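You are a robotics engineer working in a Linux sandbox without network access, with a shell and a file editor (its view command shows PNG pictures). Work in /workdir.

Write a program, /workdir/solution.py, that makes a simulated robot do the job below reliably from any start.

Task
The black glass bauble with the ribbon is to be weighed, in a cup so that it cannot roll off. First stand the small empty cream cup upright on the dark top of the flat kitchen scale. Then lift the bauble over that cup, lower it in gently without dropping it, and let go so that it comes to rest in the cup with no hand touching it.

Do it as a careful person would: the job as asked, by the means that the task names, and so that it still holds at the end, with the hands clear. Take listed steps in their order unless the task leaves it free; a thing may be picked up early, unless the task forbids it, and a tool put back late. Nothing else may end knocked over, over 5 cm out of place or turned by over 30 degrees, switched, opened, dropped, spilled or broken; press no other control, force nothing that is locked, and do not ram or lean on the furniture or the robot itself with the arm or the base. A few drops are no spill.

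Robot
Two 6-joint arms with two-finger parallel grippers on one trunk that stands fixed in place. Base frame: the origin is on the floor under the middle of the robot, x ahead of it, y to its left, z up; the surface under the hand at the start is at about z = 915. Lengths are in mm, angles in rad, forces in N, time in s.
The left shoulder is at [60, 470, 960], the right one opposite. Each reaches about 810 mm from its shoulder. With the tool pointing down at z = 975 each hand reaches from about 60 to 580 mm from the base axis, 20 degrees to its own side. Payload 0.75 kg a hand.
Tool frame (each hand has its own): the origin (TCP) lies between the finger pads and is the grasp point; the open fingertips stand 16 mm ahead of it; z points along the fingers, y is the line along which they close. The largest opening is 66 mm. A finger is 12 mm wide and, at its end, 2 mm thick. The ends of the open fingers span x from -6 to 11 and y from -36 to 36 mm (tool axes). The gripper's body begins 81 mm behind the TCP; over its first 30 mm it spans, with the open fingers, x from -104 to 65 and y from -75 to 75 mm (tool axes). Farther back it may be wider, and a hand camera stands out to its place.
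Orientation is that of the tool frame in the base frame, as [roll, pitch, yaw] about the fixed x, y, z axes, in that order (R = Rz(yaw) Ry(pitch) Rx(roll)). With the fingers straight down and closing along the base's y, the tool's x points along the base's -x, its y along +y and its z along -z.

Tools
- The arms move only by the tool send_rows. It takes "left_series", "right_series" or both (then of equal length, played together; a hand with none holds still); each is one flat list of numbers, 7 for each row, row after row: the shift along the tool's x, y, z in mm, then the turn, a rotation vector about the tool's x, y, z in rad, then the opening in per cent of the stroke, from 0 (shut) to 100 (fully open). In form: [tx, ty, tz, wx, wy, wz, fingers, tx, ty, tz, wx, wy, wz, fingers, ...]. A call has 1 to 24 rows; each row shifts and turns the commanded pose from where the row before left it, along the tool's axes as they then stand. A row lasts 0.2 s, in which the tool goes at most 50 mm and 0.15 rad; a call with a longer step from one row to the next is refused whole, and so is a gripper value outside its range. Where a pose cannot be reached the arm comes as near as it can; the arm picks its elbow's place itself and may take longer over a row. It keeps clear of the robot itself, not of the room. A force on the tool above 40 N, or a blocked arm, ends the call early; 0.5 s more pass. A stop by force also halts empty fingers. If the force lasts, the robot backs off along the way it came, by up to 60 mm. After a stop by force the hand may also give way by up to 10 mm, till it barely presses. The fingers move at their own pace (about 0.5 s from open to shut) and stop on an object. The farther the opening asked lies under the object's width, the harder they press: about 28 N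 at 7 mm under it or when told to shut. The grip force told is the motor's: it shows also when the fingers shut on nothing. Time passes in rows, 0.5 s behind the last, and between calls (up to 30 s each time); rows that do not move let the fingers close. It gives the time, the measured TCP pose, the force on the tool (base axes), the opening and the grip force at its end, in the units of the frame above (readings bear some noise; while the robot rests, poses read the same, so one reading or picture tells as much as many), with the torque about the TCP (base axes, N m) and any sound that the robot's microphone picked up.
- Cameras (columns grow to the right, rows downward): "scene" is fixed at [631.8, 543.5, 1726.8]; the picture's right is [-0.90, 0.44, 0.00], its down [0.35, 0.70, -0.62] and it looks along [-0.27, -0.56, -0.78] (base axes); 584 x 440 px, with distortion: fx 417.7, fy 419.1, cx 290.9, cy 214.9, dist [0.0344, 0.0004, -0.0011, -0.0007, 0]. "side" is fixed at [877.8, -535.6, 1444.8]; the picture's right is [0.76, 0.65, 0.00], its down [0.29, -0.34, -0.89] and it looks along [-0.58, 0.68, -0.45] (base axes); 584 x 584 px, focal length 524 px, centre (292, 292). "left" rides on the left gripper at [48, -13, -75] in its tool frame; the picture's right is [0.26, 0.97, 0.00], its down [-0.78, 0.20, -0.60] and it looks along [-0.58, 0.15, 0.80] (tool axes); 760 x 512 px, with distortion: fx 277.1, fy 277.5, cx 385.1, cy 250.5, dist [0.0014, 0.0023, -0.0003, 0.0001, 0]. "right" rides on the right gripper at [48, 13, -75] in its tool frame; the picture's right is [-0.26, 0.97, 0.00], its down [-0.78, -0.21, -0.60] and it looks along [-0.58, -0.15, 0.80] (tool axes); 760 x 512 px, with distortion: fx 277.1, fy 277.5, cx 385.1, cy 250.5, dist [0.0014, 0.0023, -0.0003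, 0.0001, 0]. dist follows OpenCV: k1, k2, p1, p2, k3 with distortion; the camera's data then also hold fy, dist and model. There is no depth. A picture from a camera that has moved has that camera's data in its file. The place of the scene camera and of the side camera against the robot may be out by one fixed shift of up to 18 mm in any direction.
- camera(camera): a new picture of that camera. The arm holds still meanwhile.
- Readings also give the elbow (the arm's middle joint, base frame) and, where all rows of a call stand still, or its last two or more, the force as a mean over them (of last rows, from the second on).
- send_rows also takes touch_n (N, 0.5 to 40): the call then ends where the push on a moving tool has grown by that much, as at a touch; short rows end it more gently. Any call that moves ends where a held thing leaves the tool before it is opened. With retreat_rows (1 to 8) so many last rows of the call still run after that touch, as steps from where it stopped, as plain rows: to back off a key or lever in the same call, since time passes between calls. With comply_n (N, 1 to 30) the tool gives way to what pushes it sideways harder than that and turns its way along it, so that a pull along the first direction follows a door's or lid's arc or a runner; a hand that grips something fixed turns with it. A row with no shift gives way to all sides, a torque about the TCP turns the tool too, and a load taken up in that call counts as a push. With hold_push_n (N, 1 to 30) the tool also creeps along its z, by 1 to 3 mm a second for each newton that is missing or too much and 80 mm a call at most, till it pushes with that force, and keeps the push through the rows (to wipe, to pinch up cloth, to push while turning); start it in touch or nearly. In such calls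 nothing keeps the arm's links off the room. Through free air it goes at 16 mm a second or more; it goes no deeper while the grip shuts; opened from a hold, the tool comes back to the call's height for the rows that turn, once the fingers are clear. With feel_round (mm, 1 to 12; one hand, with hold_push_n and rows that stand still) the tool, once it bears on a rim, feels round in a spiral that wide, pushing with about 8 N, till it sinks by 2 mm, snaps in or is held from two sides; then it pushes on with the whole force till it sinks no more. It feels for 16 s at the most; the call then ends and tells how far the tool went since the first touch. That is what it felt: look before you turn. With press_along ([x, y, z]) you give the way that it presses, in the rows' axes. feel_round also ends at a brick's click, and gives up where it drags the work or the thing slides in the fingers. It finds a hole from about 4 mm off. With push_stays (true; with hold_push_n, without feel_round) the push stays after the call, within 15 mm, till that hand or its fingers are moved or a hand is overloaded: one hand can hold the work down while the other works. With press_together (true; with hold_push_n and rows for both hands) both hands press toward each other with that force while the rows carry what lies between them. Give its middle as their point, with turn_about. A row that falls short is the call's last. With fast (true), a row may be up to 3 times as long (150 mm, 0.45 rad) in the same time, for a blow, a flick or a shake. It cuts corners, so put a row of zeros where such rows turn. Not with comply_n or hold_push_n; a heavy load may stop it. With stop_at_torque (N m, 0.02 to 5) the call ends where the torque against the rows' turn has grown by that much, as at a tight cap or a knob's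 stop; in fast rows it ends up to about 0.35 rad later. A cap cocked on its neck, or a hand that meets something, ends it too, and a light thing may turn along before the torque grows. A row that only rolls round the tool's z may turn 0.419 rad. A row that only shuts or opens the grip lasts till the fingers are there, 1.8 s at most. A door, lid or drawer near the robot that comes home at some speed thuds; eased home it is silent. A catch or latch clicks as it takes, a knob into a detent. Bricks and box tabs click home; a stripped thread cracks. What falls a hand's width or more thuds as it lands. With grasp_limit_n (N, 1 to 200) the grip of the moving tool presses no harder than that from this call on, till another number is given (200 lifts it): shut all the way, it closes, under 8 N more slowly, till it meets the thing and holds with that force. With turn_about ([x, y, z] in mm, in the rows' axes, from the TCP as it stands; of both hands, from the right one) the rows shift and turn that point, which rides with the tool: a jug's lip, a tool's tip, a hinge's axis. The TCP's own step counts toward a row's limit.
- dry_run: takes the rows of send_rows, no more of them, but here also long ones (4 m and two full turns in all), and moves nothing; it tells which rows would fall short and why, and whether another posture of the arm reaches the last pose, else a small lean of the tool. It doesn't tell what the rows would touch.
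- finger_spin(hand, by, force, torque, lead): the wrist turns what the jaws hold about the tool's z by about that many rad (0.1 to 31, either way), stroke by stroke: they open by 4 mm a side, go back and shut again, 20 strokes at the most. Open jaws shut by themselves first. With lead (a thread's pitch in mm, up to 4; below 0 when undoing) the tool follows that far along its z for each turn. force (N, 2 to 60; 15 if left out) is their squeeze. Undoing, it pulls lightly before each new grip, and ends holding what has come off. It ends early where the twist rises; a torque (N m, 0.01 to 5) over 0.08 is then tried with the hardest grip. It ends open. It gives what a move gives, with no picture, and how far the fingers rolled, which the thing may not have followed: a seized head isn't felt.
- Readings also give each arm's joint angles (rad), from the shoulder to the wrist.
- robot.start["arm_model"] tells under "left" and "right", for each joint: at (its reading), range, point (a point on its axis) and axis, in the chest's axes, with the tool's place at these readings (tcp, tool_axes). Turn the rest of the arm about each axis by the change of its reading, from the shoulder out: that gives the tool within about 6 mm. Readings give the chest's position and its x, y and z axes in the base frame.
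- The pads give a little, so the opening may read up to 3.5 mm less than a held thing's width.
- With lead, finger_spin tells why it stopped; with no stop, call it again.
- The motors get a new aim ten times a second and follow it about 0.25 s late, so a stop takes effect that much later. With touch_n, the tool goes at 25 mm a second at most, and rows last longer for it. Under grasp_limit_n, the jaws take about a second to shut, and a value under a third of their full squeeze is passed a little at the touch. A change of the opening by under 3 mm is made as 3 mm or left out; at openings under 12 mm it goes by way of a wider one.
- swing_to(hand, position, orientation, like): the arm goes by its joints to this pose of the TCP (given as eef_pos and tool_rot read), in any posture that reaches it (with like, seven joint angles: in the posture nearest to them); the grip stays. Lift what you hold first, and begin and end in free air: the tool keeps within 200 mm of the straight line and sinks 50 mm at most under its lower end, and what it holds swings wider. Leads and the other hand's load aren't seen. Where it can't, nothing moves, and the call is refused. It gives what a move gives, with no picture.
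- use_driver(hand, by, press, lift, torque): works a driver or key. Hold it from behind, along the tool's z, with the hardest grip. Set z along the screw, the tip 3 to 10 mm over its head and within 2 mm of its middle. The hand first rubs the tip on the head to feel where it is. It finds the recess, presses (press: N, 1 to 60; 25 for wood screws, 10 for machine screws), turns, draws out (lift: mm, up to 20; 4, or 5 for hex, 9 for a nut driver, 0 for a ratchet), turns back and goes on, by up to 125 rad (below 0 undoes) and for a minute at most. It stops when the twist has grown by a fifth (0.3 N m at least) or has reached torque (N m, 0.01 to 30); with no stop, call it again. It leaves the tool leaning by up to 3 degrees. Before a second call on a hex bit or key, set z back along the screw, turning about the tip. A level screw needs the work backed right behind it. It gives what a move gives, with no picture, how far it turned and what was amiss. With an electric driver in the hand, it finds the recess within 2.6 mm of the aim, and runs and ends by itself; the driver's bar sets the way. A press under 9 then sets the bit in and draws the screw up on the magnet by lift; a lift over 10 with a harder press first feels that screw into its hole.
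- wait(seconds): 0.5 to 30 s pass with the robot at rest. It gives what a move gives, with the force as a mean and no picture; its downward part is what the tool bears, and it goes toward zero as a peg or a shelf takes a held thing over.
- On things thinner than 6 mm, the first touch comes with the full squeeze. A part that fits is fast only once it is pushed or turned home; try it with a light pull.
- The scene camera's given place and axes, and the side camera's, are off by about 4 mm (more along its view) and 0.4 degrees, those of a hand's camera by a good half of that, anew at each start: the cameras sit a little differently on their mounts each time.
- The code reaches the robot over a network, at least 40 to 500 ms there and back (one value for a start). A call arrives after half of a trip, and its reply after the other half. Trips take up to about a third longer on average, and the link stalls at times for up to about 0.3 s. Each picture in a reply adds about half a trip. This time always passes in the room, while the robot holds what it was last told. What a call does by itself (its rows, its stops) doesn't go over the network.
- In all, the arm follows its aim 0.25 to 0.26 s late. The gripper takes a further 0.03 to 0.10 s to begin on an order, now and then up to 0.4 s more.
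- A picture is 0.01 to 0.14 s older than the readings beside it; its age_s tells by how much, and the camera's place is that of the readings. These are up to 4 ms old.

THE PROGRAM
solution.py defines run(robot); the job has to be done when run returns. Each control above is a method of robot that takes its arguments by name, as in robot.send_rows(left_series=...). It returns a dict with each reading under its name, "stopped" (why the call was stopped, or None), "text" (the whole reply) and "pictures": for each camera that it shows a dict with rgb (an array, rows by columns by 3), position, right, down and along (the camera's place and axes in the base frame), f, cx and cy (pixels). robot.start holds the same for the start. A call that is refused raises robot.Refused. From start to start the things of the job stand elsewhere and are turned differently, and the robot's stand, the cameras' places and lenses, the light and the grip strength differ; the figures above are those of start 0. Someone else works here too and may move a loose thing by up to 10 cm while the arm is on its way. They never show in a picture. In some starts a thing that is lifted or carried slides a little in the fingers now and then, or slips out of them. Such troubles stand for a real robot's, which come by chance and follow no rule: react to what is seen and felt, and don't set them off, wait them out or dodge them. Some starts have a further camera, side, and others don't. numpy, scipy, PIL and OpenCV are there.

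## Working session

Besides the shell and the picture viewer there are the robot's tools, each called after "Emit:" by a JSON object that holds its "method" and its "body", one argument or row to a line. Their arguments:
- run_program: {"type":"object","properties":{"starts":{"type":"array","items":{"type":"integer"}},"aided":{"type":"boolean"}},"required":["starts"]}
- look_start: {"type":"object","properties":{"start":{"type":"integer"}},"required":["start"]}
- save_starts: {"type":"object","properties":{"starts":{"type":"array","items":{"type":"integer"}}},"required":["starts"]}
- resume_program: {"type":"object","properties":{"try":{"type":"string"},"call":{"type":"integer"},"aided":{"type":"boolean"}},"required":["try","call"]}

Start 0 reads:
clock: 0.0
left_eef_pos: [305.7, 180.1, 1168.4]
left_tool_rot: [3.135, -0.007, 3.141]
left_contact_force: [0.9, -0.2, 1.7]
left_wrist_torque: [0.09, 0.04, -0.03]
left_grip_width: 65.9
left_finger_force: 0.1
left_joint angles: [0.867, 0.164, 0.0, 0.988, 0.002, 1.998, 0.867]
left_elbow: [130.1, 388.1, 1246.0]
right_eef_pos: [266.8, -113.9, 1167.9]
right_tool_rot: [-3.131, -0.005, -3.14]
right_contact_force: [0.3, -0.1, -0.3]
right_wrist_torque: [0.07, 0.01, -0.01]
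right_grip_width: 65.9
right_finger_force: 0.0
right_joint angles: [1.045, 0.314, 0.0, 0.768, 0.0, 2.072, 1.042]
right_elbow: [135.1, -341.1, 1227.0]
chest position: [-0.2, -0.1, 959.8]
chest axes: [[1.0, -0.0004, 0.0], [0.0004, 1.0, 0.0], [0.0, 0.0, 1.0]]
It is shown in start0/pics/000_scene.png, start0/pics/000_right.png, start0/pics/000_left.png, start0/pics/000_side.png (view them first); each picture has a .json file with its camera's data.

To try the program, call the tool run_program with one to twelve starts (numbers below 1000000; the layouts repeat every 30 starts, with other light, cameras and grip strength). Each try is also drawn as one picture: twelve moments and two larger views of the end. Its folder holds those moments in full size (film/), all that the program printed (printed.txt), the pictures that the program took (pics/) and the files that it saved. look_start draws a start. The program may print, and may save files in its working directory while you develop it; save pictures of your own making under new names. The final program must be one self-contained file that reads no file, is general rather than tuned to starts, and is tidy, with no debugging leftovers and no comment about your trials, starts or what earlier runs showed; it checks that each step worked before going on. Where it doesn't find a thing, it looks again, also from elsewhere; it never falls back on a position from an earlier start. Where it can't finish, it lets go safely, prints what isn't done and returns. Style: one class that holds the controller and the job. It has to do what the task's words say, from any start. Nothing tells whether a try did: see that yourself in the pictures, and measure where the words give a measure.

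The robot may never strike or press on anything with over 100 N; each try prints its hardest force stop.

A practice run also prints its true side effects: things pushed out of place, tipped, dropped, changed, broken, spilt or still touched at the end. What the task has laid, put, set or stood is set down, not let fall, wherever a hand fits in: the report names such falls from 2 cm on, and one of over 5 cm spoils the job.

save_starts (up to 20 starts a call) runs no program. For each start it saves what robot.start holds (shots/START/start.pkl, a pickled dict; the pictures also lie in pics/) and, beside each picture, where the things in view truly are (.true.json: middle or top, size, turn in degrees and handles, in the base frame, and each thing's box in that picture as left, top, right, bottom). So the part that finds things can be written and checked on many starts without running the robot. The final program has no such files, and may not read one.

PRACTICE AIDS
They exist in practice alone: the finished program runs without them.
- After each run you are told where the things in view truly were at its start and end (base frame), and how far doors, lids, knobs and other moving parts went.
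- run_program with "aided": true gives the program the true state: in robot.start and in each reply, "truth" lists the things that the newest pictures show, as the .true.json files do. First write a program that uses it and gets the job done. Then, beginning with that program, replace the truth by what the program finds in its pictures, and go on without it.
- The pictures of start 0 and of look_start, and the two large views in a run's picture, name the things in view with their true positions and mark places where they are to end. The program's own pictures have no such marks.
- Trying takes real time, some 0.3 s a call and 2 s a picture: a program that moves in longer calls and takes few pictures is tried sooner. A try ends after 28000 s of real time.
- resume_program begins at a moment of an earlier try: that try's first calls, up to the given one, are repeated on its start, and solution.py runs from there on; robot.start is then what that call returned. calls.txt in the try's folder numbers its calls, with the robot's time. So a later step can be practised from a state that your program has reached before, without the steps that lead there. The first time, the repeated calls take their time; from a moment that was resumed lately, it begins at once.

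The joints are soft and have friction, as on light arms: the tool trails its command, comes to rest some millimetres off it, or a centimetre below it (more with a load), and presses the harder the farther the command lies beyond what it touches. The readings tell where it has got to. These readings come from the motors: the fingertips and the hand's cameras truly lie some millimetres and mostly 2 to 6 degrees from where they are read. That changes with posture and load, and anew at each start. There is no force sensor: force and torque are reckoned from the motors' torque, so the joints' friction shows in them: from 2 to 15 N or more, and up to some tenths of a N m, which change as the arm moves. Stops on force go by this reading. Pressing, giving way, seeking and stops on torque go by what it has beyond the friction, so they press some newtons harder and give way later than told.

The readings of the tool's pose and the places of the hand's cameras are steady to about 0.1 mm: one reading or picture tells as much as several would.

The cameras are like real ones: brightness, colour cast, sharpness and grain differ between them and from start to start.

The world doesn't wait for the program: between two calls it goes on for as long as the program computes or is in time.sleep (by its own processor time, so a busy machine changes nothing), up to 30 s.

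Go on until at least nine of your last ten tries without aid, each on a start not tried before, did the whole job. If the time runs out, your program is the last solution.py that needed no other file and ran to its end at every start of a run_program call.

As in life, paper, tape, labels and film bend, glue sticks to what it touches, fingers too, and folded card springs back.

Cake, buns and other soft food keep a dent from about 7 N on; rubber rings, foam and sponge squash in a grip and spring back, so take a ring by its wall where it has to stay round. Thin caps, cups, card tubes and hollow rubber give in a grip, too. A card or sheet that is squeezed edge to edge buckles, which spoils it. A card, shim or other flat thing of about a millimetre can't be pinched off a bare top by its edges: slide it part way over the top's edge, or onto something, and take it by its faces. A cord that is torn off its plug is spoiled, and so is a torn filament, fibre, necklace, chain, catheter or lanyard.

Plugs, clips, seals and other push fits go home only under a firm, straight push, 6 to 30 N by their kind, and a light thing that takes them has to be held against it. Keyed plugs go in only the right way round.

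```bash
cd /workdir; ls -laR . | head -50; for f in start0/pics/*.json; do echo $f; cat $f; echo; done; nproc; free -g; python3 -c "import cv2, scipy, numpy; print(cv2.__version__, scipy.__version__, numpy.__version__)"; pip list 2>/dev/null
```

```text
.:
total 16
drwxr-xr-x  4 agent agent 4096 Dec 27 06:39 .
drwxr-xr-x 22 root  root  4096 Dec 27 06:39 ..
drwxr-xr-x  2 agent agent 4096 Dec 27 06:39 pics
drwxr-xr-x  3 agent agent 4096 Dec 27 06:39 start0

./pics:
total 8
drwxr-xr-x 2 agent agent 4096 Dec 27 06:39 .
drwxr-xr-x 4 agent agent 4096 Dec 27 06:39 ..

./start0:
total 12
drwxr-xr-x 3 agent agent 4096 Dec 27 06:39 .
drwxr-xr-x 4 agent agent 4096 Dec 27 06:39 ..
drwxr-xr-x 2 agent agent 4096 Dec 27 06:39 pics

./start0/pics:
total 2176
drwxr-xr-x 2 agent agent   4096 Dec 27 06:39 .
drwxr-xr-x 3 agent agent   4096 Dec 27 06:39 ..
-rw-r--r-- 1 agent agent    272 Jan  1  1970 000_left.json
-rw-r--r-- 1 agent agent 539843 Jan  1  1970 000_left.png
-rw-r--r-- 1 agent agent    275 Jan  1  1970 000_right.json
-rw-r--r-- 1 agent agent 649482 Jan  1  1970 000_right.png
-rw-r--r-- 1 agent agent    275 Jan  1  1970 000_scene.json
-rw-r--r-- 1 agent agent 457493 Jan  1  1970 000_scene.png
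-rw-r--r-- 1 agent agent    196 Jan  1  1970 000_side.json
-rw-r--r-- 1 agent agent 551647 Jan  1  1970 000_side.png
start0/pics/000_left.json
{"position": [259.1, 167.1, 1244.3], "right": [-0.2552, 0.9669, 0.0098], "down": [0.7798, 0.1998, 0.5932], "along": [0.5716, 0.1591, -0.805], "f": 277.1, "cx": 385.1, "cy": 250.5, "fy": 277.5, "dist": [0.0014, 0.0023, -0.0003, 0.0001, 0], "model": "radial", "age_s": 0.03}
start0/pics/000_right.json
{"position": [218.8, -100.8, 1243.2], "right": [0.255, 0.9669, -0.0099], "down": [0.779, -0.1994, 0.5944], "along": [0.5727, -0.1593, -0.8041], "f": 277.1, "cx": 385.1, "cy": 250.5, "fy": 277.5, "dist": [0.0014, 0.0023, -0.0003, 0.0001, 0], "model": "radial", "age_s": 0.037}
start0/pics/000_scene.json
{"position": [631.8, 543.5, 1726.8], "right": [-0.8976, 0.4408, 0.0], "down": [0.3451, 0.7028, -0.6221], "along": [-0.2742, -0.5584, -0.7829], "f": 417.7, "cx": 290.9, "cy": 214.9, "fy": 419.1, "dist": [0.0344, 0.0004, -0.0011, -0.0007, 0], "model": "radial", "age_s": 0.033}
start0/pics/000_side.json
{"position": [877.8, -535.6, 1444.8], "right": [0.7561, 0.6544, 0.0], "down": [0.2942, -0.3399, -0.8932], "along": [-0.5845, 0.6754, -0.4496], "f": 523.9, "cx": 292.0, "cy": 292.0, "age_s": 0.017}
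2
               total        used        free      shared  buff/cache   available
Mem:               3           0           3           0           0           3
Swap:              0           0           0
4.12.0 1.16.1 2.3.5
```

View /workdir/start0/pics/000_scene.png

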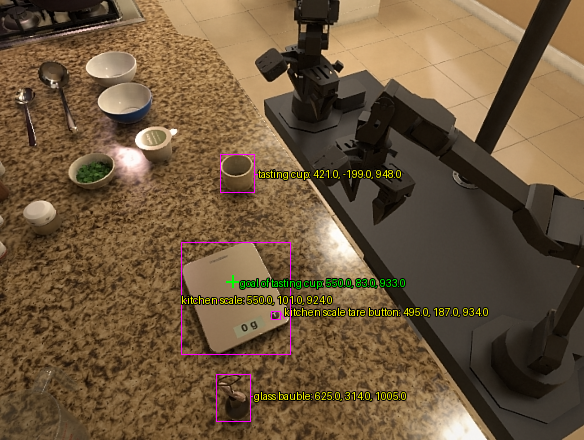

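View /workdir/start0/pics/000_right.png

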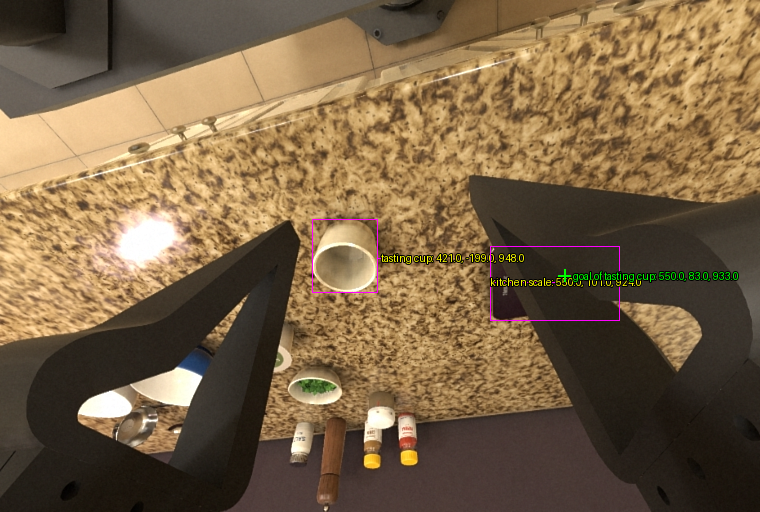

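View /workdir/start0/pics/000_left.png

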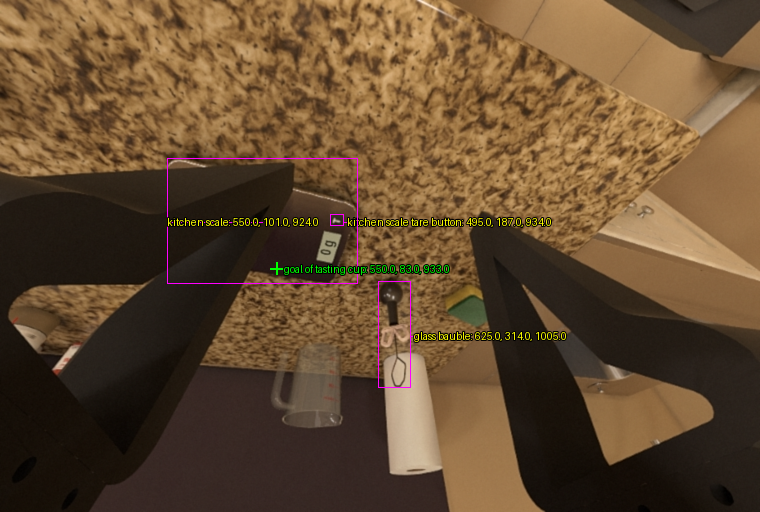

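View /workdir/start0/pics/000_side.png

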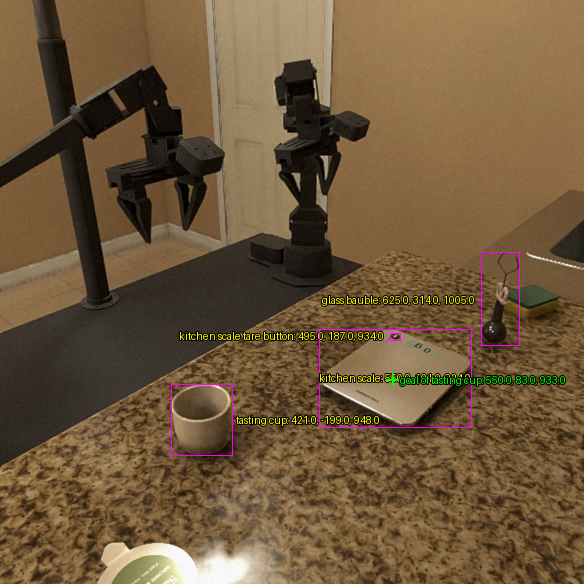

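Emit:
{"method": "save_starts", "body": {
  "starts": [0,1,2,3,4,5,6,7,8,9,10,11,12,13,14,15,16,17,18,19]
}}

```text
shots/0: start.pkl, pics/000_scene.true.json, pics/000_right.true.json, pics/000_left.true.json, pics/000_side.true.json
shots/1: start.pkl, pics/000_scene.true.json, pics/000_right.true.json, pics/000_left.true.json, pics/000_side.true.json
shots/2: start.pkl, pics/000_scene.true.json, pics/000_right.true.json, pics/000_left.true.json, pics/000_side.true.json
shots/3: start.pkl, pics/000_scene.true.json, pics/000_right.true.json, pics/000_left.true.json, pics/000_side.true.json
shots/4: start.pkl, pics/000_scene.true.json, pics/000_right.true.json, pics/000_left.true.json, pics/000_side.true.json
shots/5: start.pkl, pics/000_scene.true.json, pics/000_right.true.json, pics/000_left.true.json, pics/000_side.true.json
shots/6: start.pkl, pics/000_scene.true.json, pics/000_right.true.json, pics/000_left.true.json, pics/000_side.true.json
shots/7: start.pkl, pics/000_scene.true.json, pics/000_right.true.json, pics/000_left.true.json, pics/000_side.true.json
shots/8: start.pkl, pics/000_scene.true.json, pics/000_right.true.json, pics/000_left.true.json, pics/000_side.true.json
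shots/9: start.pkl, pics/000_scene.true.json, pics/000_right.true.json, pics/000_left.true.json, pics/000_side.true.json
shots/10: start.pkl, pics/000_scene.true.json, pics/000_right.true.json, pics/000_left.true.json, pics/000_side.true.json
shots/11: start.pkl, pics/000_scene.true.json, pics/000_right.true.json, pics/000_left.true.json, pics/000_side.true.json
shots/12: start.pkl, pics/000_scene.true.json, pics/000_right.true.json, pics/000_left.true.json, pics/000_side.true.json
shots/13: start.pkl, pics/000_scene.true.json, pics/000_right.true.json, pics/000_left.true.json, pics/000_side.true.json
shots/14: start.pkl, pics/000_scene.true.json, pics/000_right.true.json, pics/000_left.true.json, pics/000_side.true.json
shots/15: start.pkl, pics/000_scene.true.json, pics/000_right.true.json, pics/000_left.true.json, pics/000_side.true.json
shots/16: start.pkl, pics/000_scene.true.json, pics/000_right.true.json, pics/000_left.true.json, pics/000_side.true.json
shots/17: start.pkl, pics/000_scene.true.json, pics/000_right.true.json, pics/000_left.true.json, pics/000_side.true.json
shots/18: start.pkl, pics/000_scene.true.json, pics/000_right.true.json, pics/000_left.true.json, pics/000_side.true.json
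shots/19: start.pkl, pics/000_scene.true.json, pics/000_right.true.json, pics/000_left.true.json, pics/000_side.true.json
```

```bash
cd /workdir; ls -R shots/0; for f in shots/0/pics/*.true.json; do echo $f; cat $f; echo; done; python3 -c "
import pickle
s=pickle.load(open('shots/0/start.pkl','rb'))
for k,v in s.items():
    if k=='pictures':
        for c,p in v.items(): print(c,{a:(b if a!='rgb' else b.shape) for a,b in p.items()})
    else: print(k,repr(v))
"
```

```text
shots/0:
pics
start.pkl

shots/0/pics:
000_left.json
000_left.png
000_left.true.json
000_right.json
000_right.png
000_right.true.json
000_scene.json
000_scene.png
000_scene.true.json
000_side.json
000_side.png
000_side.true.json
shots/0/pics/000_left.true.json
{"time_s": 0.0, "things": [{"name": "tasting cup", "centre": [421.0, -199.0, 948.0], "size": [80.0, 78.0, 66.0], "yaw": 167.0, "tilt": 0, "foot_top_z": [915.0, 981.0]}, {"name": "kitchen scale pan", "top": [550.0, 83.0, 933.0], "size": [146.0, 140.0], "yaw": 180.0}, {"name": "glass bauble", "centre": [625.0, 314.0, 1005.0], "size": [45.0, 45.0, 181.0], "yaw": 80.0, "tilt": 0, "foot_top_z": [915.0, 1096.0], "box": [378, 281, 410, 387]}, {"name": "kitchen scale tare button", "centre": [495.0, 187.0, 934.0], "handles": [[495.0, 187.0, 936.0]], "moves": "slides", "axis": [0.0, 0.0, -1.0], "now": -0.0, "shut_open": [0.0, 2.0], "box": [330, 214, 343, 225]}, {"name": "kitchen scale", "centre": [550.0, 101.0, 924.0], "size": [170.0, 220.0, 18.0], "yaw": 180.0, "tilt": 0, "foot_top_z": [915.0, 933.0], "box": [167, 158, 357, 283]}]}
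shots/0/pics/000_right.true.json
{"time_s": 0.0, "things": [{"name": "tasting cup", "centre": [421.0, -199.0, 948.0], "size": [80.0, 78.0, 66.0], "yaw": 167.0, "tilt": 0, "foot_top_z": [915.0, 981.0], "box": [312, 219, 377, 292]}, {"name": "kitchen scale pan", "top": [550.0, 83.0, 933.0], "size": [146.0, 140.0], "yaw": 180.0}, {"name": "glass bauble", "centre": [625.0, 314.0, 1005.0], "size": [45.0, 45.0, 181.0], "yaw": 80.0, "tilt": 0, "foot_top_z": [915.0, 1096.0]}, {"name": "kitchen scale tare button", "centre": [495.0, 187.0, 934.0], "handles": [[495.0, 187.0, 936.0]], "moves": "slides", "axis": [0.0, 0.0, -1.0], "now": -0.0, "shut_open": [0.0, 2.0]}, {"name": "kitchen scale", "centre": [550.0, 101.0, 924.0], "size": [170.0, 220.0, 18.0], "yaw": 180.0, "tilt": 0, "foot_top_z": [915.0, 933.0], "box": [490, 246, 619, 320]}]}
shots/0/pics/000_scene.true.json
{"time_s": 0.0, "things": [{"name": "tasting cup", "centre": [421.0, -199.0, 948.0], "size": [80.0, 78.0, 66.0], "yaw": 167.0, "tilt": 0, "foot_top_z": [915.0, 981.0], "box": [220, 154, 254, 192]}, {"name": "kitchen scale pan", "top": [550.0, 83.0, 933.0], "size": [146.0, 140.0], "yaw": 180.0}, {"name": "glass bauble", "centre": [625.0, 314.0, 1005.0], "size": [45.0, 45.0, 181.0], "yaw": 80.0, "tilt": 0, "foot_top_z": [915.0, 1096.0], "box": [216, 374, 250, 421]}, {"name": "kitchen scale tare button", "centre": [495.0, 187.0, 934.0], "handles": [[495.0, 187.0, 936.0]], "moves": "slides", "axis": [0.0, 0.0, -1.0], "now": -0.0, "shut_open": [0.0, 2.0], "box": [271, 311, 280, 319]}, {"name": "kitchen scale", "centre": [550.0, 101.0, 924.0], "size": [170.0, 220.0, 18.0], "yaw": 180.0, "tilt": 0, "foot_top_z": [915.0, 933.0], "box": [181, 242, 290, 354]}]}
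shots/0/pics/000_side.true.json
{"time_s": 0.0, "things": [{"name": "tasting cup", "centre": [421.0, -199.0, 948.0], "size": [80.0, 78.0, 66.0], "yaw": 167.0, "tilt": 0, "foot_top_z": [915.0, 981.0], "box": [171, 384, 232, 455]}, {"name": "kitchen scale pan", "top": [550.0, 83.0, 933.0], "size": [146.0, 140.0], "yaw": 180.0}, {"name": "glass bauble", "centre": [625.0, 314.0, 1005.0], "size": [45.0, 45.0, 181.0], "yaw": 80.0, "tilt": 0, "foot_top_z": [915.0, 1096.0], "box": [481, 252, 519, 345]}, {"name": "kitchen scale tare button", "centre": [495.0, 187.0, 934.0], "handles": [[495.0, 187.0, 936.0]], "moves": "slides", "axis": [0.0, 0.0, -1.0], "now": -0.0, "shut_open": [0.0, 2.0], "box": [390, 333, 400, 340]}, {"name": "kitchen scale", "centre": [550.0, 101.0, 924.0], "size": [170.0, 220.0, 18.0], "yaw": 180.0, "tilt": 0, "foot_top_z": [915.0, 933.0], "box": [319, 329, 471, 427]}]}
stopped None
text 'clock: 0.0\nleft_eef_pos: [305.7, 180.1, 1168.4]\nleft_tool_rot: [3.135, -0.007, 3.141]\nleft_contact_force: [0.9, -0.2, 1.7]\nleft_wrist_torque: [0.09, 0.04, -0.03]\nleft_grip_width: 65.9\nleft_finger_force: 0.1\nleft_joint angles: [0.867, 0.164, 0.0, 0.988, 0.002, 1.998, 0.867]\nleft_elbow: [130.1, 388.1, 1246.0]\nright_eef_pos: [266.8, -113.9, 1167.9]\nright_tool_rot: [-3.131, -0.005, -3.14]\nright_contact_force: [0.3, -0.1, -0.3]\nright_wrist_torque: [0.07, 0.01, -0.01]\nright_grip_width: 65.9\nright_finger_force: 0.0\nright_joint angles: [1.045, 0.314, 0.0, 0.768, 0.0, 2.072, 1.042]\nright_elbow: [135.1, -341.1, 1227.0]\nchest position: [-0.2, -0.1, 959.8]\nchest axes: [[1.0, -0.0004, 0.0], [0.0004, 1.0, 0.0], [0.0, 0.0, 1.0]]'
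clock 0.0
left_eef_pos [305.7, 180.1, 1168.4]
left_tool_rot [3.135, -0.007, 3.141]
left_contact_force [0.9, -0.2, 1.7]
left_wrist_torque [0.09, 0.04, -0.03]
left_grip_width 65.9
left_finger_force 0.1
left_joint angles [0.867, 0.164, 0.0, 0.988, 0.002, 1.998, 0.867]
left_elbow [130.1, 388.1, 1246.0]
right_eef_pos [266.8, -113.9, 1167.9]
right_tool_rot [-3.131, -0.005, -3.14]
right_contact_force [0.3, -0.1, -0.3]
right_wrist_torque [0.07, 0.01, -0.01]
right_grip_width 65.9
right_finger_force 0.0
right_joint angles [1.045, 0.314, 0.0, 0.768, 0.0, 2.072, 1.042]
right_elbow [135.1, -341.1, 1227.0]
chest position [-0.2, -0.1, 959.8]
chest axes [[1.0, -0.0004, 0.0], [0.0004, 1.0, 0.0], [0.0, 0.0, 1.0]]
scene {'position': array([ 631.8,  543.5, 1726.8]), 'right': array([-0.8976,  0.4408,  0.    ]), 'down': array([ 0.3451,  0.7028, -0.6221]), 'along': array([-0.2742, -0.5584, -0.7829]), 'f': 417.7, 'cx': 290.9, 'cy': 214.9, 'fy': 419.1, 'dist': array([ 0.0344,  0.0004, -0.0011, -0.0007,  0.    ]), 'model': 'radial', 'age_s': 0.033, 'rgb': (440, 584, 3)}
right {'position': array([ 218.8, -100.8, 1243.2]), 'right': array([ 0.255 ,  0.9669, -0.0099]), 'down': array([ 0.779 , -0.1994,  0.5944]), 'along': array([ 0.5727, -0.1593, -0.8041]), 'f': 277.1, 'cx': 385.1, 'cy': 250.5, 'fy': 277.5, 'dist': array([ 0.0014,  0.0023, -0.0003,  0.0001,  0.    ]), 'model': 'radial', 'age_s': 0.037, 'rgb': (512, 760, 3)}
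left {'position': array([ 259.1,  167.1, 1244.3]), 'right': array([-0.2552,  0.9669,  0.0098]), 'down': array([0.7798, 0.1998, 0.5932]), 'along': array([ 0.5716,  0.1591, -0.805 ]), 'f': 277.1, 'cx': 385.1, 'cy': 250.5, 'fy': 277.5, 'dist': array([ 0.0014,  0.0023, -0.0003,  0.0001,  0.    ]), 'model': 'radial', 'age_s': 0.03, 'rgb': (512, 760, 3)}
side {'position': array([ 877.8, -535.6, 1444.8]), 'right': array([0.7561, 0.6544, 0.    ]), 'down': array([ 0.2942, -0.3399, -0.8932]), 'along': array([-0.5845,  0.6754, -0.4496]), 'f': 523.9, 'cx': 292.0, 'cy': 292.0, 'age_s': 0.017, 'rgb': (584, 584, 3)}
arm_model {'left': {'at': [0.86743, 0.16371, 0.0, 0.98873, 0.00105, 1.9991, 0.86656], 'range': [[-3.05433, 3.05433], [-1.81514, 1.22173], [0.0, 0.0], [0.03491, 3.10669], [-3.05433, 3.05433], [-1.8326, 2.19911], [-3.05433, 3.05433]], 'point': [[60.0, 470.0, -48.0], [60.0, 470.0, 0.0], [60.0, 470.0, 0.0], [129.6, 387.9, 286.3], [247.8, 248.5, 367.5], [306.9, 178.8, 408.2], [306.2, 179.5, 303.4]], 'axis': [[0.0, 0.0, -1.0], [0.7627, 0.6468, 0.0], [0.0, 0.0, 0.0], [0.7627, 0.6468, 0.0], [-0.591, 0.6969, -0.4063], [0.7629, 0.6465, -0.0009], [0.0071, -0.0069, 1.0]], 'slides': [False, False, False, False, False, False, False], 'tcp': [305.6, 180.2, 208.4], 'tool_axes': [[-1.0, 0.0004, 0.0063], [0.0004, 1.0, 0.0069], [-0.0063, 0.0069, -1.0]]}, 'right': {'at': [1.04493, 0.31503, 0.0, 0.76725, -0.00017, 2.07118, 1.04266], 'range': [[-3.05433, 3.05433], [-1.81514, 1.22173], [0.0, 0.0], [0.03491, 3.10669], [-3.05433, 3.05433], [-1.8326, 2.19911], [-3.05433, 3.05433]], 'point': [[60.0, -470.0, -48.1], [60.0, -470.0, 0.0], [60.0, -470.0, 0.0], [135.1, -340.6, 266.8], [223.7, -187.9, 360.7], [268.0, -111.5, 407.6], [267.4, -112.6, 302.9]], 'axis': [[0.0, 0.0, 1.0], [-0.8649, 0.5019, 0.0],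 [0.0, 0.0, 0.0], [-0.8649, 0.5019, 0.0], [0.4432, 0.7637, 0.4694], [-0.8649, 0.502, -0.0002], [-0.0057, -0.0103, -0.9999]], 'slides': [False, False, False, False, False, False, False], 'tcp': [266.9, -113.6, 207.9], 'tool_axes': [[-1.0, -0.0013, 0.0049], [-0.0014, 0.9999, -0.0103], [-0.0049, -0.0103, -0.9999]]}}
```

Emit:
{"method": "save_starts", "body": {
  "starts": [20,21,22,23,24,25,26,27,28,29,30,31,32,33,34,35,36,37,38,39]
}}

```text
shots/20: start.pkl, pics/000_scene.true.json, pics/000_right.true.json, pics/000_left.true.json, pics/000_side.true.json
shots/21: start.pkl, pics/000_scene.true.json, pics/000_right.true.json, pics/000_left.true.json, pics/000_side.true.json
shots/22: start.pkl, pics/000_scene.true.json, pics/000_right.true.json, pics/000_left.true.json, pics/000_side.true.json
shots/23: start.pkl, pics/000_scene.true.json, pics/000_right.true.json, pics/000_left.true.json, pics/000_side.true.json
shots/24: start.pkl, pics/000_scene.true.json, pics/000_right.true.json, pics/000_left.true.json, pics/000_side.true.json
shots/25: start.pkl, pics/000_scene.true.json, pics/000_right.true.json, pics/000_left.true.json, pics/000_side.true.json
shots/26: start.pkl, pics/000_scene.true.json, pics/000_right.true.json, pics/000_left.true.json, pics/000_side.true.json
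shots/27: start.pkl, pics/000_scene.true.json, pics/000_right.true.json, pics/000_left.true.json, pics/000_side.true.json
shots/28: start.pkl, pics/000_scene.true.json, pics/000_right.true.json, pics/000_left.true.json, pics/000_side.true.json
shots/29: start.pkl, pics/000_scene.true.json, pics/000_right.true.json, pics/000_left.true.json, pics/000_side.true.json
shots/30: start.pkl, pics/000_scene.true.json, pics/000_right.true.json, pics/000_left.true.json, pics/000_side.true.json
shots/31: start.pkl, pics/000_scene.true.json, pics/000_right.true.json, pics/000_left.true.json, pics/000_side.true.json
shots/32: start.pkl, pics/000_scene.true.json, pics/000_right.true.json, pics/000_left.true.json, pics/000_side.true.json
shots/33: start.pkl, pics/000_scene.true.json, pics/000_right.true.json, pics/000_left.true.json, pics/000_side.true.json
shots/34: start.pkl, pics/000_scene.true.json, pics/000_right.true.json, pics/000_left.true.json, pics/000_side.true.json
shots/35: start.pkl, pics/000_scene.true.json, pics/000_right.true.json, pics/000_left.true.json, pics/000_side.true.json
shots/36: start.pkl, pics/000_scene.true.json, pics/000_right.true.json, pics/000_left.true.json, pics/000_side.true.json
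shots/37: start.pkl, pics/000_scene.true.json, pics/000_right.true.json, pics/000_left.true.json, pics/000_side.true.json
shots/38: start.pkl, pics/000_scene.true.json, pics/000_right.true.json, pics/000_left.true.json, pics/000_side.true.json
shots/39: start.pkl, pics/000_scene.true.json, pics/000_right.true.json, pics/000_left.true.json, pics/000_side.true.json
```

```bash
cd /workdir; cat > summ.py <<'E'
import pickle,json,glob,os,sys
import numpy as np
for s in sorted(int(os.path.basename(d)) for d in glob.glob('shots/*')):
    st=pickle.load(open(f'shots/{s}/start.pkl','rb'))
    th={}
    for f in glob.glob(f'shots/{s}/pics/*.true.json'):
        for t in json.load(open(f))['things']: th[t['name']]=t
    c=th.get('tasting cup');b=th.get('glass bauble');k=th.get('kitchen scale');p=th.get('kitchen scale pan')
    f=lambda t:(f"{t['centre']} {t['size']} y{t['yaw']} t{t['tilt']}" if t else None)
    print(s,list(st['pictures']),'cup',f(c),'bau',f(b),'scale',f(k),'pan',p and (p['top'],p['size']), [n for n in th if n not in ('tasting cup','glass bauble','kitchen scale','kitchen scale pan','kitchen scale tare button')])
    print('    ',st['left_eef_pos'],st['right_eef_pos'],st['pictures']['scene']['position'],st['arm_model']['left']['point'][1],st['chest position'])
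E
python3 summ.py
```

```text
0 ['scene', 'right', 'left', 'side'] cup [421.0, -199.0, 948.0] [80.0, 78.0, 66.0] y167.0 t0 bau [625.0, 314.0, 1005.0] [45.0, 45.0, 181.0] y80.0 t0 scale [550.0, 101.0, 924.0] [170.0, 220.0, 18.0] y180.0 t0 pan ([550.0, 83.0, 933.0], [146.0, 140.0]) []
     [305.7, 180.1, 1168.4] [266.8, -113.9, 1167.9] [ 631.8  543.5 1726.8] [60.0, 470.0, 0.0] [-0.2, -0.1, 959.8]
1 ['scene', 'right', 'left', 'side'] cup [419.0, -316.0, 948.0] [80.0, 78.0, 66.0] y-134.0 t0 bau [367.0, 44.0, 1005.0] [45.0, 45.0, 181.0] y17.0 t0 scale [550.0, -131.0, 924.0] [170.0, 220.0, 18.0] y180.0 t0 pan ([550.0, -149.0, 933.0], [146.0, 140.0]) ['film lid', 'sponge', 'rice cup']
     [300.9, 470.1, 1164.9] [304.3, -286.9, 1169.0] [ 755.7  676.7 1601. ] [60.0, 470.0, 0.0] [-0.1, -0.1, 960.1]
2 ['scene', 'right', 'left', 'side'] cup [464.0, -268.0, 948.0] [80.0, 78.0, 66.0] y158.0 t0 bau [432.0, 262.0, 1005.0] [45.0, 45.0, 181.0] y38.0 t0 scale [510.0, -50.0, 924.0] [170.0, 220.0, 18.0] y180.0 t0 pan ([510.0, -68.0, 933.0], [146.0, 140.0]) []
     [300.6, 470.3, 1163.7] [307.3, -176.6, 1168.3] [ 925.7  461.1 1650.5] [60.0, 470.0, 0.0] [0.2, 0.1, 960.0]
3 ['scene', 'right', 'left', 'side'] cup [404.0, -33.0, 948.0] [80.0, 78.0, 66.0] y7.0 t0 bau [460.0, 404.0, 1005.0] [45.0, 45.0, 181.0] y155.0 t0 scale [600.0, 153.0, 924.0] [170.0, 220.0, 18.0] y180.0 t0 pan ([600.0, 135.0, 933.0], [146.0, 140.0]) ['film lid', 'rice cup']
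     [291.5, 201.5, 1168.1] [300.7, -470.1, 1158.2] [ 766.8  367.8 1855.7] [60.0, 470.0, 0.0] [-0.0, -0.0, 960.0]
4 ['scene', 'right', 'left', 'side'] cup [391.0, -3.0, 948.0] [80.0, 78.0, 66.0] y160.0 t0 bau [364.0, 334.0, 1005.0] [45.0, 45.0, 181.0] y-173.0 t0 scale [550.0, 142.0, 924.0] [170.0, 220.0, 18.0] y180.0 t0 pan ([550.0, 124.0, 933.0], [146.0, 140.0]) ['film lid', 'rice cup', 'sponge', 'cereal bowl']
     [300.0, 292.2, 1168.7] [300.6, -470.2, 1158.5] [ 873.8 -550.3 1616.3] [60.0, 470.0, 0.0] [-0.0, -0.1, 960.1]
5 ['scene', 'right', 'left', 'side'] cup [506.0, -302.0, 948.0] [80.0, 78.0, 66.0] y49.0 t0 bau [450.0, 100.0, 1005.0] [45.0, 45.0, 181.0] y105.0 t0 scale [469.0, -100.0, 924.0] [170.0, 220.0, 18.0] y180.0 t0 pan ([469.0, -118.0, 933.0], [146.0, 140.0]) ['sponge']
     [300.6, 470.3, 1164.9] [285.4, -210.8, 1168.3] [ 744.  -514.1 1678.2] [60.0, 470.0, 0.0] [-0.2, -0.1, 960.2]
6 ['scene', 'right', 'left', 'side'] cup [405.0, -111.0, 948.0] [80.0, 78.0, 66.0] y-61.0 t0 bau [600.0, 267.0, 1005.0] [45.0, 45.0, 181.0] y-102.0 t0 scale [600.0, 110.0, 924.0] [170.0, 220.0, 18.0] y180.0 t0 pan ([600.0, 92.0, 933.0], [146.0, 140.0]) []
     [305.6, 180.3, 1168.1] [272.2, -102.2, 1167.1] [ 712.7  597.  1621.6] [60.0, 470.0, 0.0] [-0.0, 0.1, 960.0]
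7 ['scene', 'right', 'left', 'side'] cup [452.0, -371.0, 948.0] [80.0, 78.0, 66.0] y-157.0 t0 bau [300.0, 181.0, 1005.0] [45.0, 45.0, 181.0] y143.0 t0 scale [488.0, -50.0, 924.0] [170.0, 220.0, 18.0] y180.0 t0 pan ([488.0, -68.0, 933.0], [146.0, 140.0]) ['sponge']
     [300.7, 469.8, 1163.8] [273.3, -225.7, 1168.4] [ 273.8  622.8 1803.5] [60.0, 470.0, 0.0] [0.0, -0.0, 960.1]
8 ['scene', 'right', 'left', 'side'] cup [377.0, 13.0, 948.0] [80.0, 78.0, 66.0] y-176.0 t0 bau [410.0, 385.0, 1005.0] [45.0, 45.0, 181.0] y-53.0 t0 scale [550.0, 218.0, 924.0] [170.0, 220.0, 18.0] y180.0 t0 pan ([550.0, 200.0, 933.0], [146.0, 140.0]) ['cereal bowl', 'film lid', 'rice cup']
     [273.9, 225.3, 1168.7] [300.5, -470.0, 1158.2] [ 899.7 -222.  1815.7] [60.0, 470.0, 0.0] [0.1, 0.1, 960.0]
9 ['scene', 'right', 'left', 'side'] cup [494.0, -234.0, 948.0] [80.0, 78.0, 66.0] y-96.0 t0 bau [445.0, 201.0, 1005.0] [45.0, 45.0, 181.0] y-123.0 t0 scale [408.0, -50.0, 924.0] [170.0, 220.0, 18.0] y180.0 t0 pan ([408.0, -68.0, 933.0], [146.0, 140.0]) ['sponge']
     [300.6, 469.5, 1165.1] [253.5, -141.2, 1168.4] [ 910.1  373.2 1689. ] [60.0, 470.0, 0.0] [0.1, 0.0, 959.9]
10 ['scene', 'right', 'left', 'side'] cup [585.0, -244.0, 948.0] [80.0, 78.0, 66.0] y-83.0 t0 bau [538.0, 250.0, 1005.0] [45.0, 45.0, 181.0] y-176.0 t0 scale [600.0, 28.0, 924.0] [170.0, 220.0, 18.0] y180.0 t0 pan ([600.0, 10.0, 933.0], [146.0, 140.0]) ['film lid']
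     [268.5, 110.9, 1167.7] [245.2, -665.7, 1158.7] [ 884.7  808.1 1827.7] [60.0, 470.0, 0.0] [0.0, 0.0, 960.0]
11 ['scene', 'right', 'left', 'side'] cup [464.0, -359.0, 948.0] [80.0, 78.0, 66.0] y-85.0 t0 bau [397.0, 247.0, 1005.0] [45.0, 45.0, 181.0] y-161.0 t0 scale [427.0, -50.0, 924.0] [170.0, 220.0, 18.0] y180.0 t0 pan ([427.0, -68.0, 933.0], [146.0, 140.0]) []
     [300.6, 470.6, 1167.0] [282.0, -214.7, 1169.0] [ 224.9  593.  1813.5] [60.0, 470.0, 0.0] [-0.1, -0.1, 959.9]
12 ['scene', 'right', 'left', 'side'] cup [472.0, -392.0, 948.0] [80.0, 78.0, 66.0] y-156.0 t0 bau [467.0, 269.0, 1005.0] [45.0, 45.0, 181.0] y71.0 t0 scale [497.0, -50.0, 924.0] [170.0, 220.0, 18.0] y180.0 t0 pan ([497.0, -68.0, 933.0], [146.0, 140.0]) ['film lid', 'sponge', 'rice cup']
     [300.7, 469.2, 1166.5] [310.5, -281.4, 1169.3] [ 872.7 -556.8 1648.2] [60.0, 470.0, 0.0] [0.0, -0.1, 959.8]
13 ['scene', 'right', 'left', 'side'] cup [582.0, -216.0, 948.0] [80.0, 78.0, 66.0] y71.0 t0 bau [585.0, 168.0, 1005.0] [45.0, 45.0, 181.0] y179.0 t0 scale [540.0, 0.0, 924.0] [170.0, 220.0, 18.0] y180.0 t0 pan ([540.0, -18.0, 933.0], [146.0, 140.0]) []
     [276.4, 88.7, 1167.9] [239.5, -671.3, 1161.1] [ 932.1  200.2 1739.9] [60.0, 470.0, 0.0] [0.0, 0.1, 960.1]
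14 ['scene', 'right', 'left', 'side'] cup [612.0, -191.0, 948.0] [80.0, 78.0, 66.0] y-54.0 t0 bau [443.0, 414.0, 1005.0] [45.0, 45.0, 181.0] y176.0 t0 scale [550.0, 79.0, 924.0] [170.0, 220.0, 18.0] y180.0 t0 pan ([550.0, 61.0, 933.0], [146.0, 140.0]) ['film lid', 'rice cup', 'cereal bowl']
     [264.2, 119.9, 1167.8] [300.5, -470.1, 1157.9] [ 772.2  707.  1545.6] [60.0, 470.0, 0.0] [-0.0, -0.0, 960.0]
15 ['scene', 'right', 'left', 'side'] cup [486.0, -63.0, 948.0] [80.0, 78.0, 66.0] y46.0 t0 bau [535.0, 338.0, 1005.0] [45.0, 45.0, 181.0] y-91.0 t0 scale [550.0, 163.0, 924.0] [170.0, 220.0, 18.0] y180.0 t0 pan ([550.0, 145.0, 933.0], [146.0, 140.0]) ['film lid', 'rice cup', 'cereal bowl']
     [273.3, 226.2, 1168.7] [300.5, -470.2, 1158.2] [ 811.7 -593.1 1685.6] [60.0, 470.0, 0.0] [-0.0, -0.2, 960.1]
16 ['scene', 'right', 'left', 'side'] cup [600.0, -290.0, 948.0] [80.0, 78.0, 66.0] y-65.0 t0 bau [610.0, 172.0, 1005.0] [45.0, 45.0, 181.0] y129.0 t0 scale None pan ([600.0, -66.0, 933.0], [146.0, 140.0]) []
     [300.9, 470.1, 1164.8] [225.0, -683.0, 1161.8] [ 897.5  661.  1678.9] [60.0, 470.0, 0.0] [0.1, -0.0, 960.0]
17 ['scene', 'right', 'left', 'side'] cup [409.0, -108.0, 948.0] [80.0, 78.0, 66.0] y-58.0 t0 bau [420.0, 317.0, 1005.0] [45.0, 45.0, 181.0] y164.0 t0 scale [550.0, 105.0, 924.0] [170.0, 220.0, 18.0] y180.0 t0 pan ([550.0, 87.0, 933.0], [146.0, 140.0]) []
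     [307.7, 177.1, 1167.4] [281.1, -80.7, 1167.3] [ 558.1 -439.1 1688.4] [60.0, 470.0, 0.0] [-0.0, -0.1, 960.0]
18 ['scene', 'right', 'left', 'side'] cup [461.0, -237.0, 948.0] [80.0, 78.0, 66.0] y-61.0 t0 bau [527.0, 219.0, 1005.0] [45.0, 45.0, 181.0] y-71.0 t0 scale [496.0, 50.0, 924.0] [170.0, 220.0, 18.0] y180.0 t0 pan ([496.0, 32.0, 933.0], [146.0, 140.0]) []
     [266.9, 114.9, 1168.4] [300.9, -187.2, 1168.1] [ 606.2 -400.3 1730.6] [60.0, 470.0, 0.0] [-0.1, 0.1, 960.0]
19 ['scene', 'right', 'left', 'side'] cup [533.0, -184.0, 948.0] [80.0, 78.0, 66.0] y-53.0 t0 bau [402.0, 283.0, 1005.0] [45.0, 45.0, 181.0] y50.0 t0 scale [550.0, 90.0, 924.0] [170.0, 220.0, 18.0] y180.0 t0 pan ([550.0, 72.0, 933.0], [146.0, 140.0]) []
     [260.8, 128.0, 1167.2] [263.0, -123.1, 1167.5] [ 649.7  513.5 1669.5] [60.0, 470.0, 0.0] [0.1, 0.1, 959.9]
20 ['scene', 'right', 'left', 'side'] cup [367.0, -203.0, 948.0] [80.0, 78.0, 66.0] y-86.0 t0 bau [324.0, 180.0, 1005.0] [45.0, 45.0, 181.0] y52.0 t0 scale [432.0, 0.0, 924.0] [170.0, 220.0, 18.0] y180.0 t0 pan ([432.0, -18.0, 933.0], [146.0, 140.0]) ['sponge']
     [300.6, 470.4, 1163.9] [253.4, -140.8, 1168.1] [ 897.3  473.3 1531. ] [60.0, 470.0, 0.0] [0.1, 0.1, 959.8]
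21 ['scene', 'right', 'left', 'side'] cup [501.0, -478.0, 948.0] [80.0, 78.0, 66.0] y-154.0 t0 bau [602.0, 180.0, 1005.0] [45.0, 45.0, 181.0] y40.0 t0 scale [582.0, -150.0, 924.0] [170.0, 220.0, 18.0] y180.0 t0 pan ([582.0, -168.0, 933.0], [146.0, 140.0]) ['sponge']
     [300.4, 470.4, 1166.1] [311.9, -279.6, 1169.5] [ 360.6 -826.7 1646.4] [60.0, 470.0, 0.0] [0.0, -0.0, 959.9]
22 ['scene', 'right', 'left', 'side'] cup [534.0, -284.0, 948.0] [80.0, 78.0, 66.0] y-49.0 t0 bau [430.0, 212.0, 1005.0] [45.0, 45.0, 181.0] y-48.0 t0 scale [550.0, -88.0, 924.0] [170.0, 220.0, 18.0] y180.0 t0 pan ([550.0, -106.0, 933.0], [146.0, 140.0]) ['film lid', 'sponge', 'rice cup']
     [300.7, 469.7, 1164.2] [279.0, -218.4, 1168.8] [ 810.4 -552.2 1574.5] [60.0, 470.0, 0.0] [-0.1, 0.1, 959.9]
23 ['scene', 'right', 'left', 'side'] cup [455.0, -266.0, 948.0] [80.0, 78.0, 66.0] y161.0 t0 bau [477.0, 175.0, 1005.0] [45.0, 45.0, 181.0] y-173.0 t0 scale None pan ([650.0, -93.0, 933.0], [146.0, 140.0]) []
     [300.8, 470.1, 1165.2] [292.3, -200.9, 1167.9] [ 588.7 -619.8 1610. ] [60.0, 470.0, 0.0] [0.2, 0.1, 959.9]
24 ['scene', 'right', 'left', 'side'] cup [526.0, -129.0, 948.0] [80.0, 78.0, 66.0] y70.0 t0 bau [547.0, 239.0, 1005.0] [45.0, 45.0, 181.0] y84.0 t0 scale [600.0, 88.0, 924.0] [170.0, 220.0, 18.0] y180.0 t0 pan ([600.0, 70.0, 933.0], [146.0, 140.0]) []
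     [267.8, 112.2, 1167.9] [271.2, -104.0, 1167.4] [ 682.1 -562.3 1481.2] [60.0, 470.0, 0.0] [-0.0, 0.0, 960.2]
25 ['scene', 'right', 'left', 'side'] cup [470.0, -86.0, 948.0] [80.0, 78.0, 66.0] y65.0 t0 bau [368.0, 240.0, 1005.0] [45.0, 45.0, 181.0] y-54.0 t0 scale [550.0, 101.0, 924.0] [170.0, 220.0, 18.0] y180.0 t0 pan ([550.0, 83.0, 933.0], [146.0, 140.0]) ['film lid', 'rice cup', 'cereal bowl']
     [262.2, 125.2, 1167.3] [300.5, -470.4, 1158.4] [ 725.  -726.2 1546.7] [60.0, 470.0, 0.0] [0.1, 0.1, 960.0]
26 ['scene', 'right', 'left', 'side'] cup [480.0, -330.0, 948.0] [80.0, 78.0, 66.0] y-126.0 t0 bau [459.0, 158.0, 1005.0] [45.0, 45.0, 181.0] y-8.0 t0 scale [596.0, -150.0, 924.0] [170.0, 220.0, 18.0] y180.0 t0 pan ([596.0, -168.0, 933.0], [146.0, 140.0]) ['sponge']
     [300.8, 470.3, 1165.3] [299.2, -292.6, 1169.1] [ 226.6  904.  1977. ] [60.0, 470.0, 0.0] [-0.1, 0.0, 960.0]
27 ['scene', 'right', 'left', 'side'] cup [523.0, -300.0, 948.0] [80.0, 78.0, 66.0] y98.0 t0 bau [403.0, 50.0, 1005.0] [45.0, 45.0, 181.0] y5.0 t0 scale [550.0, -59.0, 924.0] [170.0, 220.0, 18.0] y180.0 t0 pan ([550.0, -77.0, 933.0], [146.0, 140.0]) []
     [300.2, 469.4, 1165.0] [311.8, -278.5, 1168.7] [ 718.2  613.4 1715.2] [60.0, 470.0, 0.0] [-0.1, 0.1, 960.1]
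28 ['scene', 'right', 'left', 'side'] cup [440.0, -281.0, 948.0] [80.0, 78.0, 66.0] y-5.0 t0 bau [551.0, 178.0, 1005.0] [45.0, 45.0, 181.0] y159.0 t0 scale [600.0, -116.0, 924.0] [170.0, 220.0, 18.0] y180.0 t0 pan ([600.0, -134.0, 933.0], [146.0, 140.0]) []
     [300.0, 470.4, 1166.5] [283.3, -213.3, 1168.3] [ 117.1  608.9 1706.1] [60.0, 470.0, 0.0] [0.0, 0.1, 960.0]
29 ['scene', 'right', 'left', 'side'] cup [589.0, -109.0, 948.0] [80.0, 78.0, 66.0] y-133.0 t0 bau [457.0, 381.0, 1005.0] [45.0, 45.0, 181.0] y127.0 t0 scale [600.0, 146.0, 924.0] [170.0, 220.0, 18.0] y180.0 t0 pan ([600.0, 128.0, 933.0], [146.0, 140.0]) ['film lid', 'rice cup']
     [305.1, 181.6, 1168.4] [300.5, -469.8, 1158.2] [ 955.2 -575.3 1614.3] [60.0, 470.0, 0.0] [0.0, -0.1, 959.9]
30 ['scene', 'right', 'left', 'side'] cup [421.0, -199.0, 948.0] [80.0, 78.0, 66.0] y167.0 t0 bau [625.0, 314.0, 1005.0] [45.0, 45.0, 181.0] y80.0 t0 scale [550.0, 101.0, 924.0] [170.0, 220.0, 18.0] y180.0 t0 pan ([550.0, 83.0, 933.0], [146.0, 140.0]) []
     [272.1, 101.8, 1167.7] [276.0, -90.5, 1167.4] [ 768.7 -420.8 1683.2] [60.0, 470.0, 0.0] [0.1, 0.1, 959.9]
31 ['scene', 'right', 'left', 'side'] cup [419.0, -316.0, 948.0] [80.0, 78.0, 66.0] y-134.0 t0 bau [367.0, 44.0, 1005.0] [45.0, 45.0, 181.0] y17.0 t0 scale [550.0, -131.0, 924.0] [170.0, 220.0, 18.0] y180.0 t0 pan ([550.0, -149.0, 933.0], [146.0, 140.0]) ['film lid', 'sponge', 'rice cup']
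     [300.9, 470.1, 1165.3] [297.6, -293.6, 1169.0] [ 244.8  615.8 1776. ] [60.0, 470.0, 0.0] [0.1, 0.1, 960.0]
32 ['scene', 'right', 'left', 'side'] cup [464.0, -268.0, 948.0] [80.0, 78.0, 66.0] y158.0 t0 bau [432.0, 262.0, 1005.0] [45.0, 45.0, 181.0] y38.0 t0 scale [510.0, -50.0, 924.0] [170.0, 220.0, 18.0] y180.0 t0 pan ([510.0, -68.0, 933.0], [146.0, 140.0]) []
     [300.4, 470.0, 1163.5] [295.8, -194.8, 1168.2] [ 783.8  690.4 1549.8] [60.0, 470.0, 0.0] [-0.0, -0.0, 959.9]
33 ['scene', 'right', 'left', 'side'] cup [404.0, -33.0, 948.0] [80.0, 78.0, 66.0] y7.0 t0 bau [460.0, 404.0, 1005.0] [45.0, 45.0, 181.0] y155.0 t0 scale [600.0, 153.0, 924.0] [170.0, 220.0, 18.0] y180.0 t0 pan ([600.0, 135.0, 933.0], [146.0, 140.0]) ['film lid', 'rice cup']
     [271.1, 228.2, 1168.4] [300.5, -469.9, 1158.4] [ 686.6  729.  1546.3] [60.0, 470.0, 0.0] [0.0, -0.0, 959.9]
34 ['scene', 'right', 'left', 'side'] cup [391.0, -3.0, 948.0] [80.0, 78.0, 66.0] y160.0 t0 bau [364.0, 334.0, 1005.0] [45.0, 45.0, 181.0] y-173.0 t0 scale [550.0, 142.0, 924.0] [170.0, 220.0, 18.0] y180.0 t0 pan ([550.0, 124.0, 933.0], [146.0, 140.0]) ['film lid', 'rice cup', 'cereal bowl', 'sponge']
     [289.3, 302.6, 1192.9] [300.6, -470.1, 1158.5] [ 869.6   50.4 1813.4] [60.0, 470.0, 0.0] [-0.1, 0.1, 959.9]
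35 ['scene', 'right', 'left', 'side'] cup [506.0, -302.0, 948.0] [80.0, 78.0, 66.0] y49.0 t0 bau [450.0, 100.0, 1005.0] [45.0, 45.0, 181.0] y105.0 t0 scale [469.0, -100.0, 924.0] [170.0, 220.0, 18.0] y180.0 t0 pan ([469.0, -118.0, 933.0], [146.0, 140.0]) ['sponge', 'film lid', 'rice cup']
     [300.4, 470.6, 1165.0] [313.3, -278.6, 1168.8] [ 748.3  608.5 1692.7] [60.0, 470.0, 0.0] [0.1, -0.3, 960.0]
36 ['scene', 'right', 'left', 'side'] cup [405.0, -111.0, 948.0] [80.0, 78.0, 66.0] y-61.0 t0 bau [600.0, 267.0, 1005.0] [45.0, 45.0, 181.0] y-102.0 t0 scale [600.0, 110.0, 924.0] [170.0, 220.0, 18.0] y180.0 t0 pan ([600.0, 92.0, 933.0], [146.0, 140.0]) []
     [253.9, 140.8, 1167.9] [274.2, -96.6, 1166.9] [ 927.5 -338.8 1565.6] [60.0, 470.0, 0.0] [-0.0, -0.2, 960.0]
37 ['scene', 'right', 'left', 'side'] cup [452.0, -371.0, 948.0] [80.0, 78.0, 66.0] y-157.0 t0 bau [300.0, 181.0, 1005.0] [45.0, 45.0, 181.0] y143.0 t0 scale [488.0, -50.0, 924.0] [170.0, 220.0, 18.0] y180.0 t0 pan ([488.0, -68.0, 933.0], [146.0, 140.0]) ['film lid', 'sponge', 'rice cup']
     [300.8, 469.9, 1164.9] [288.4, -303.2, 1169.3] [ 722.2  683.3 1590.6] [60.0, 470.0, 0.0] [0.0, -0.0, 960.0]
38 ['scene', 'right', 'left', 'side'] cup [377.0, 13.0, 948.0] [80.0, 78.0, 66.0] y-176.0 t0 bau [410.0, 385.0, 1005.0] [45.0, 45.0, 181.0] y-53.0 t0 scale [550.0, 218.0, 924.0] [170.0, 220.0, 18.0] y180.0 t0 pan ([550.0, 200.0, 933.0], [146.0, 140.0]) ['cereal bowl', 'film lid', 'rice cup']
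     [273.6, 317.1, 1169.1] [300.6, -470.2, 1158.3] [ 633.4 1008.4 1746.1] [60.0, 470.0, 0.0] [0.0, 0.1, 959.7]
39 ['scene', 'right', 'left', 'side'] cup [494.0, -234.0, 948.0] [80.0, 78.0, 66.0] y-96.0 t0 bau [445.0, 201.0, 1005.0] [45.0, 45.0, 181.0] y-123.0 t0 scale [408.0, -50.0, 924.0] [170.0, 220.0, 18.0] y180.0 t0 pan ([408.0, -68.0, 933.0], [146.0, 140.0]) []
     [274.6, 96.3, 1167.4] [254.8, -138.4, 1168.2] [ 685.  -354.4 1704.7] [60.0, 470.0, 0.0] [-0.0, 0.1, 960.0]
```

```bash
cd /workdir; mkdir -p v; cat > mont.py <<'E'
import pickle,sys,cv2,numpy as np
def load(s): return pickle.load(open(f'shots/{s}/start.pkl','rb'))
def mont(ims,cols,name):
    h=max(i.shape[0] for i in ims);w=max(i.shape[1] for i in ims)
    rows=(len(ims)+cols-1)//cols
    M=np.zeros((rows*h,cols*w,3),np.uint8)
    for k,i in enumerate(ims):
        r,c=divmod(k,cols);M[r*h:r*h+i.shape[0],c*w:c*w+i.shape[1]]=i
    cv2.imwrite(name,M[...,::-1])
def lab(im,t):
    im=np.ascontiguousarray(im).copy();cv2.putText(im,str(t),(5,20),0,0.7,(0,255,255),2);return im
if __name__=='__main__':
    for cam in ('scene','side'):
        for a in range(0,36,9):
            mont([lab(load(s)['pictures'][cam]['rgb'],s) for s in range(a,a+9)],3,f'v/{cam}{a}.png')
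E
python3 mont.py
```

```text
(no output)
```

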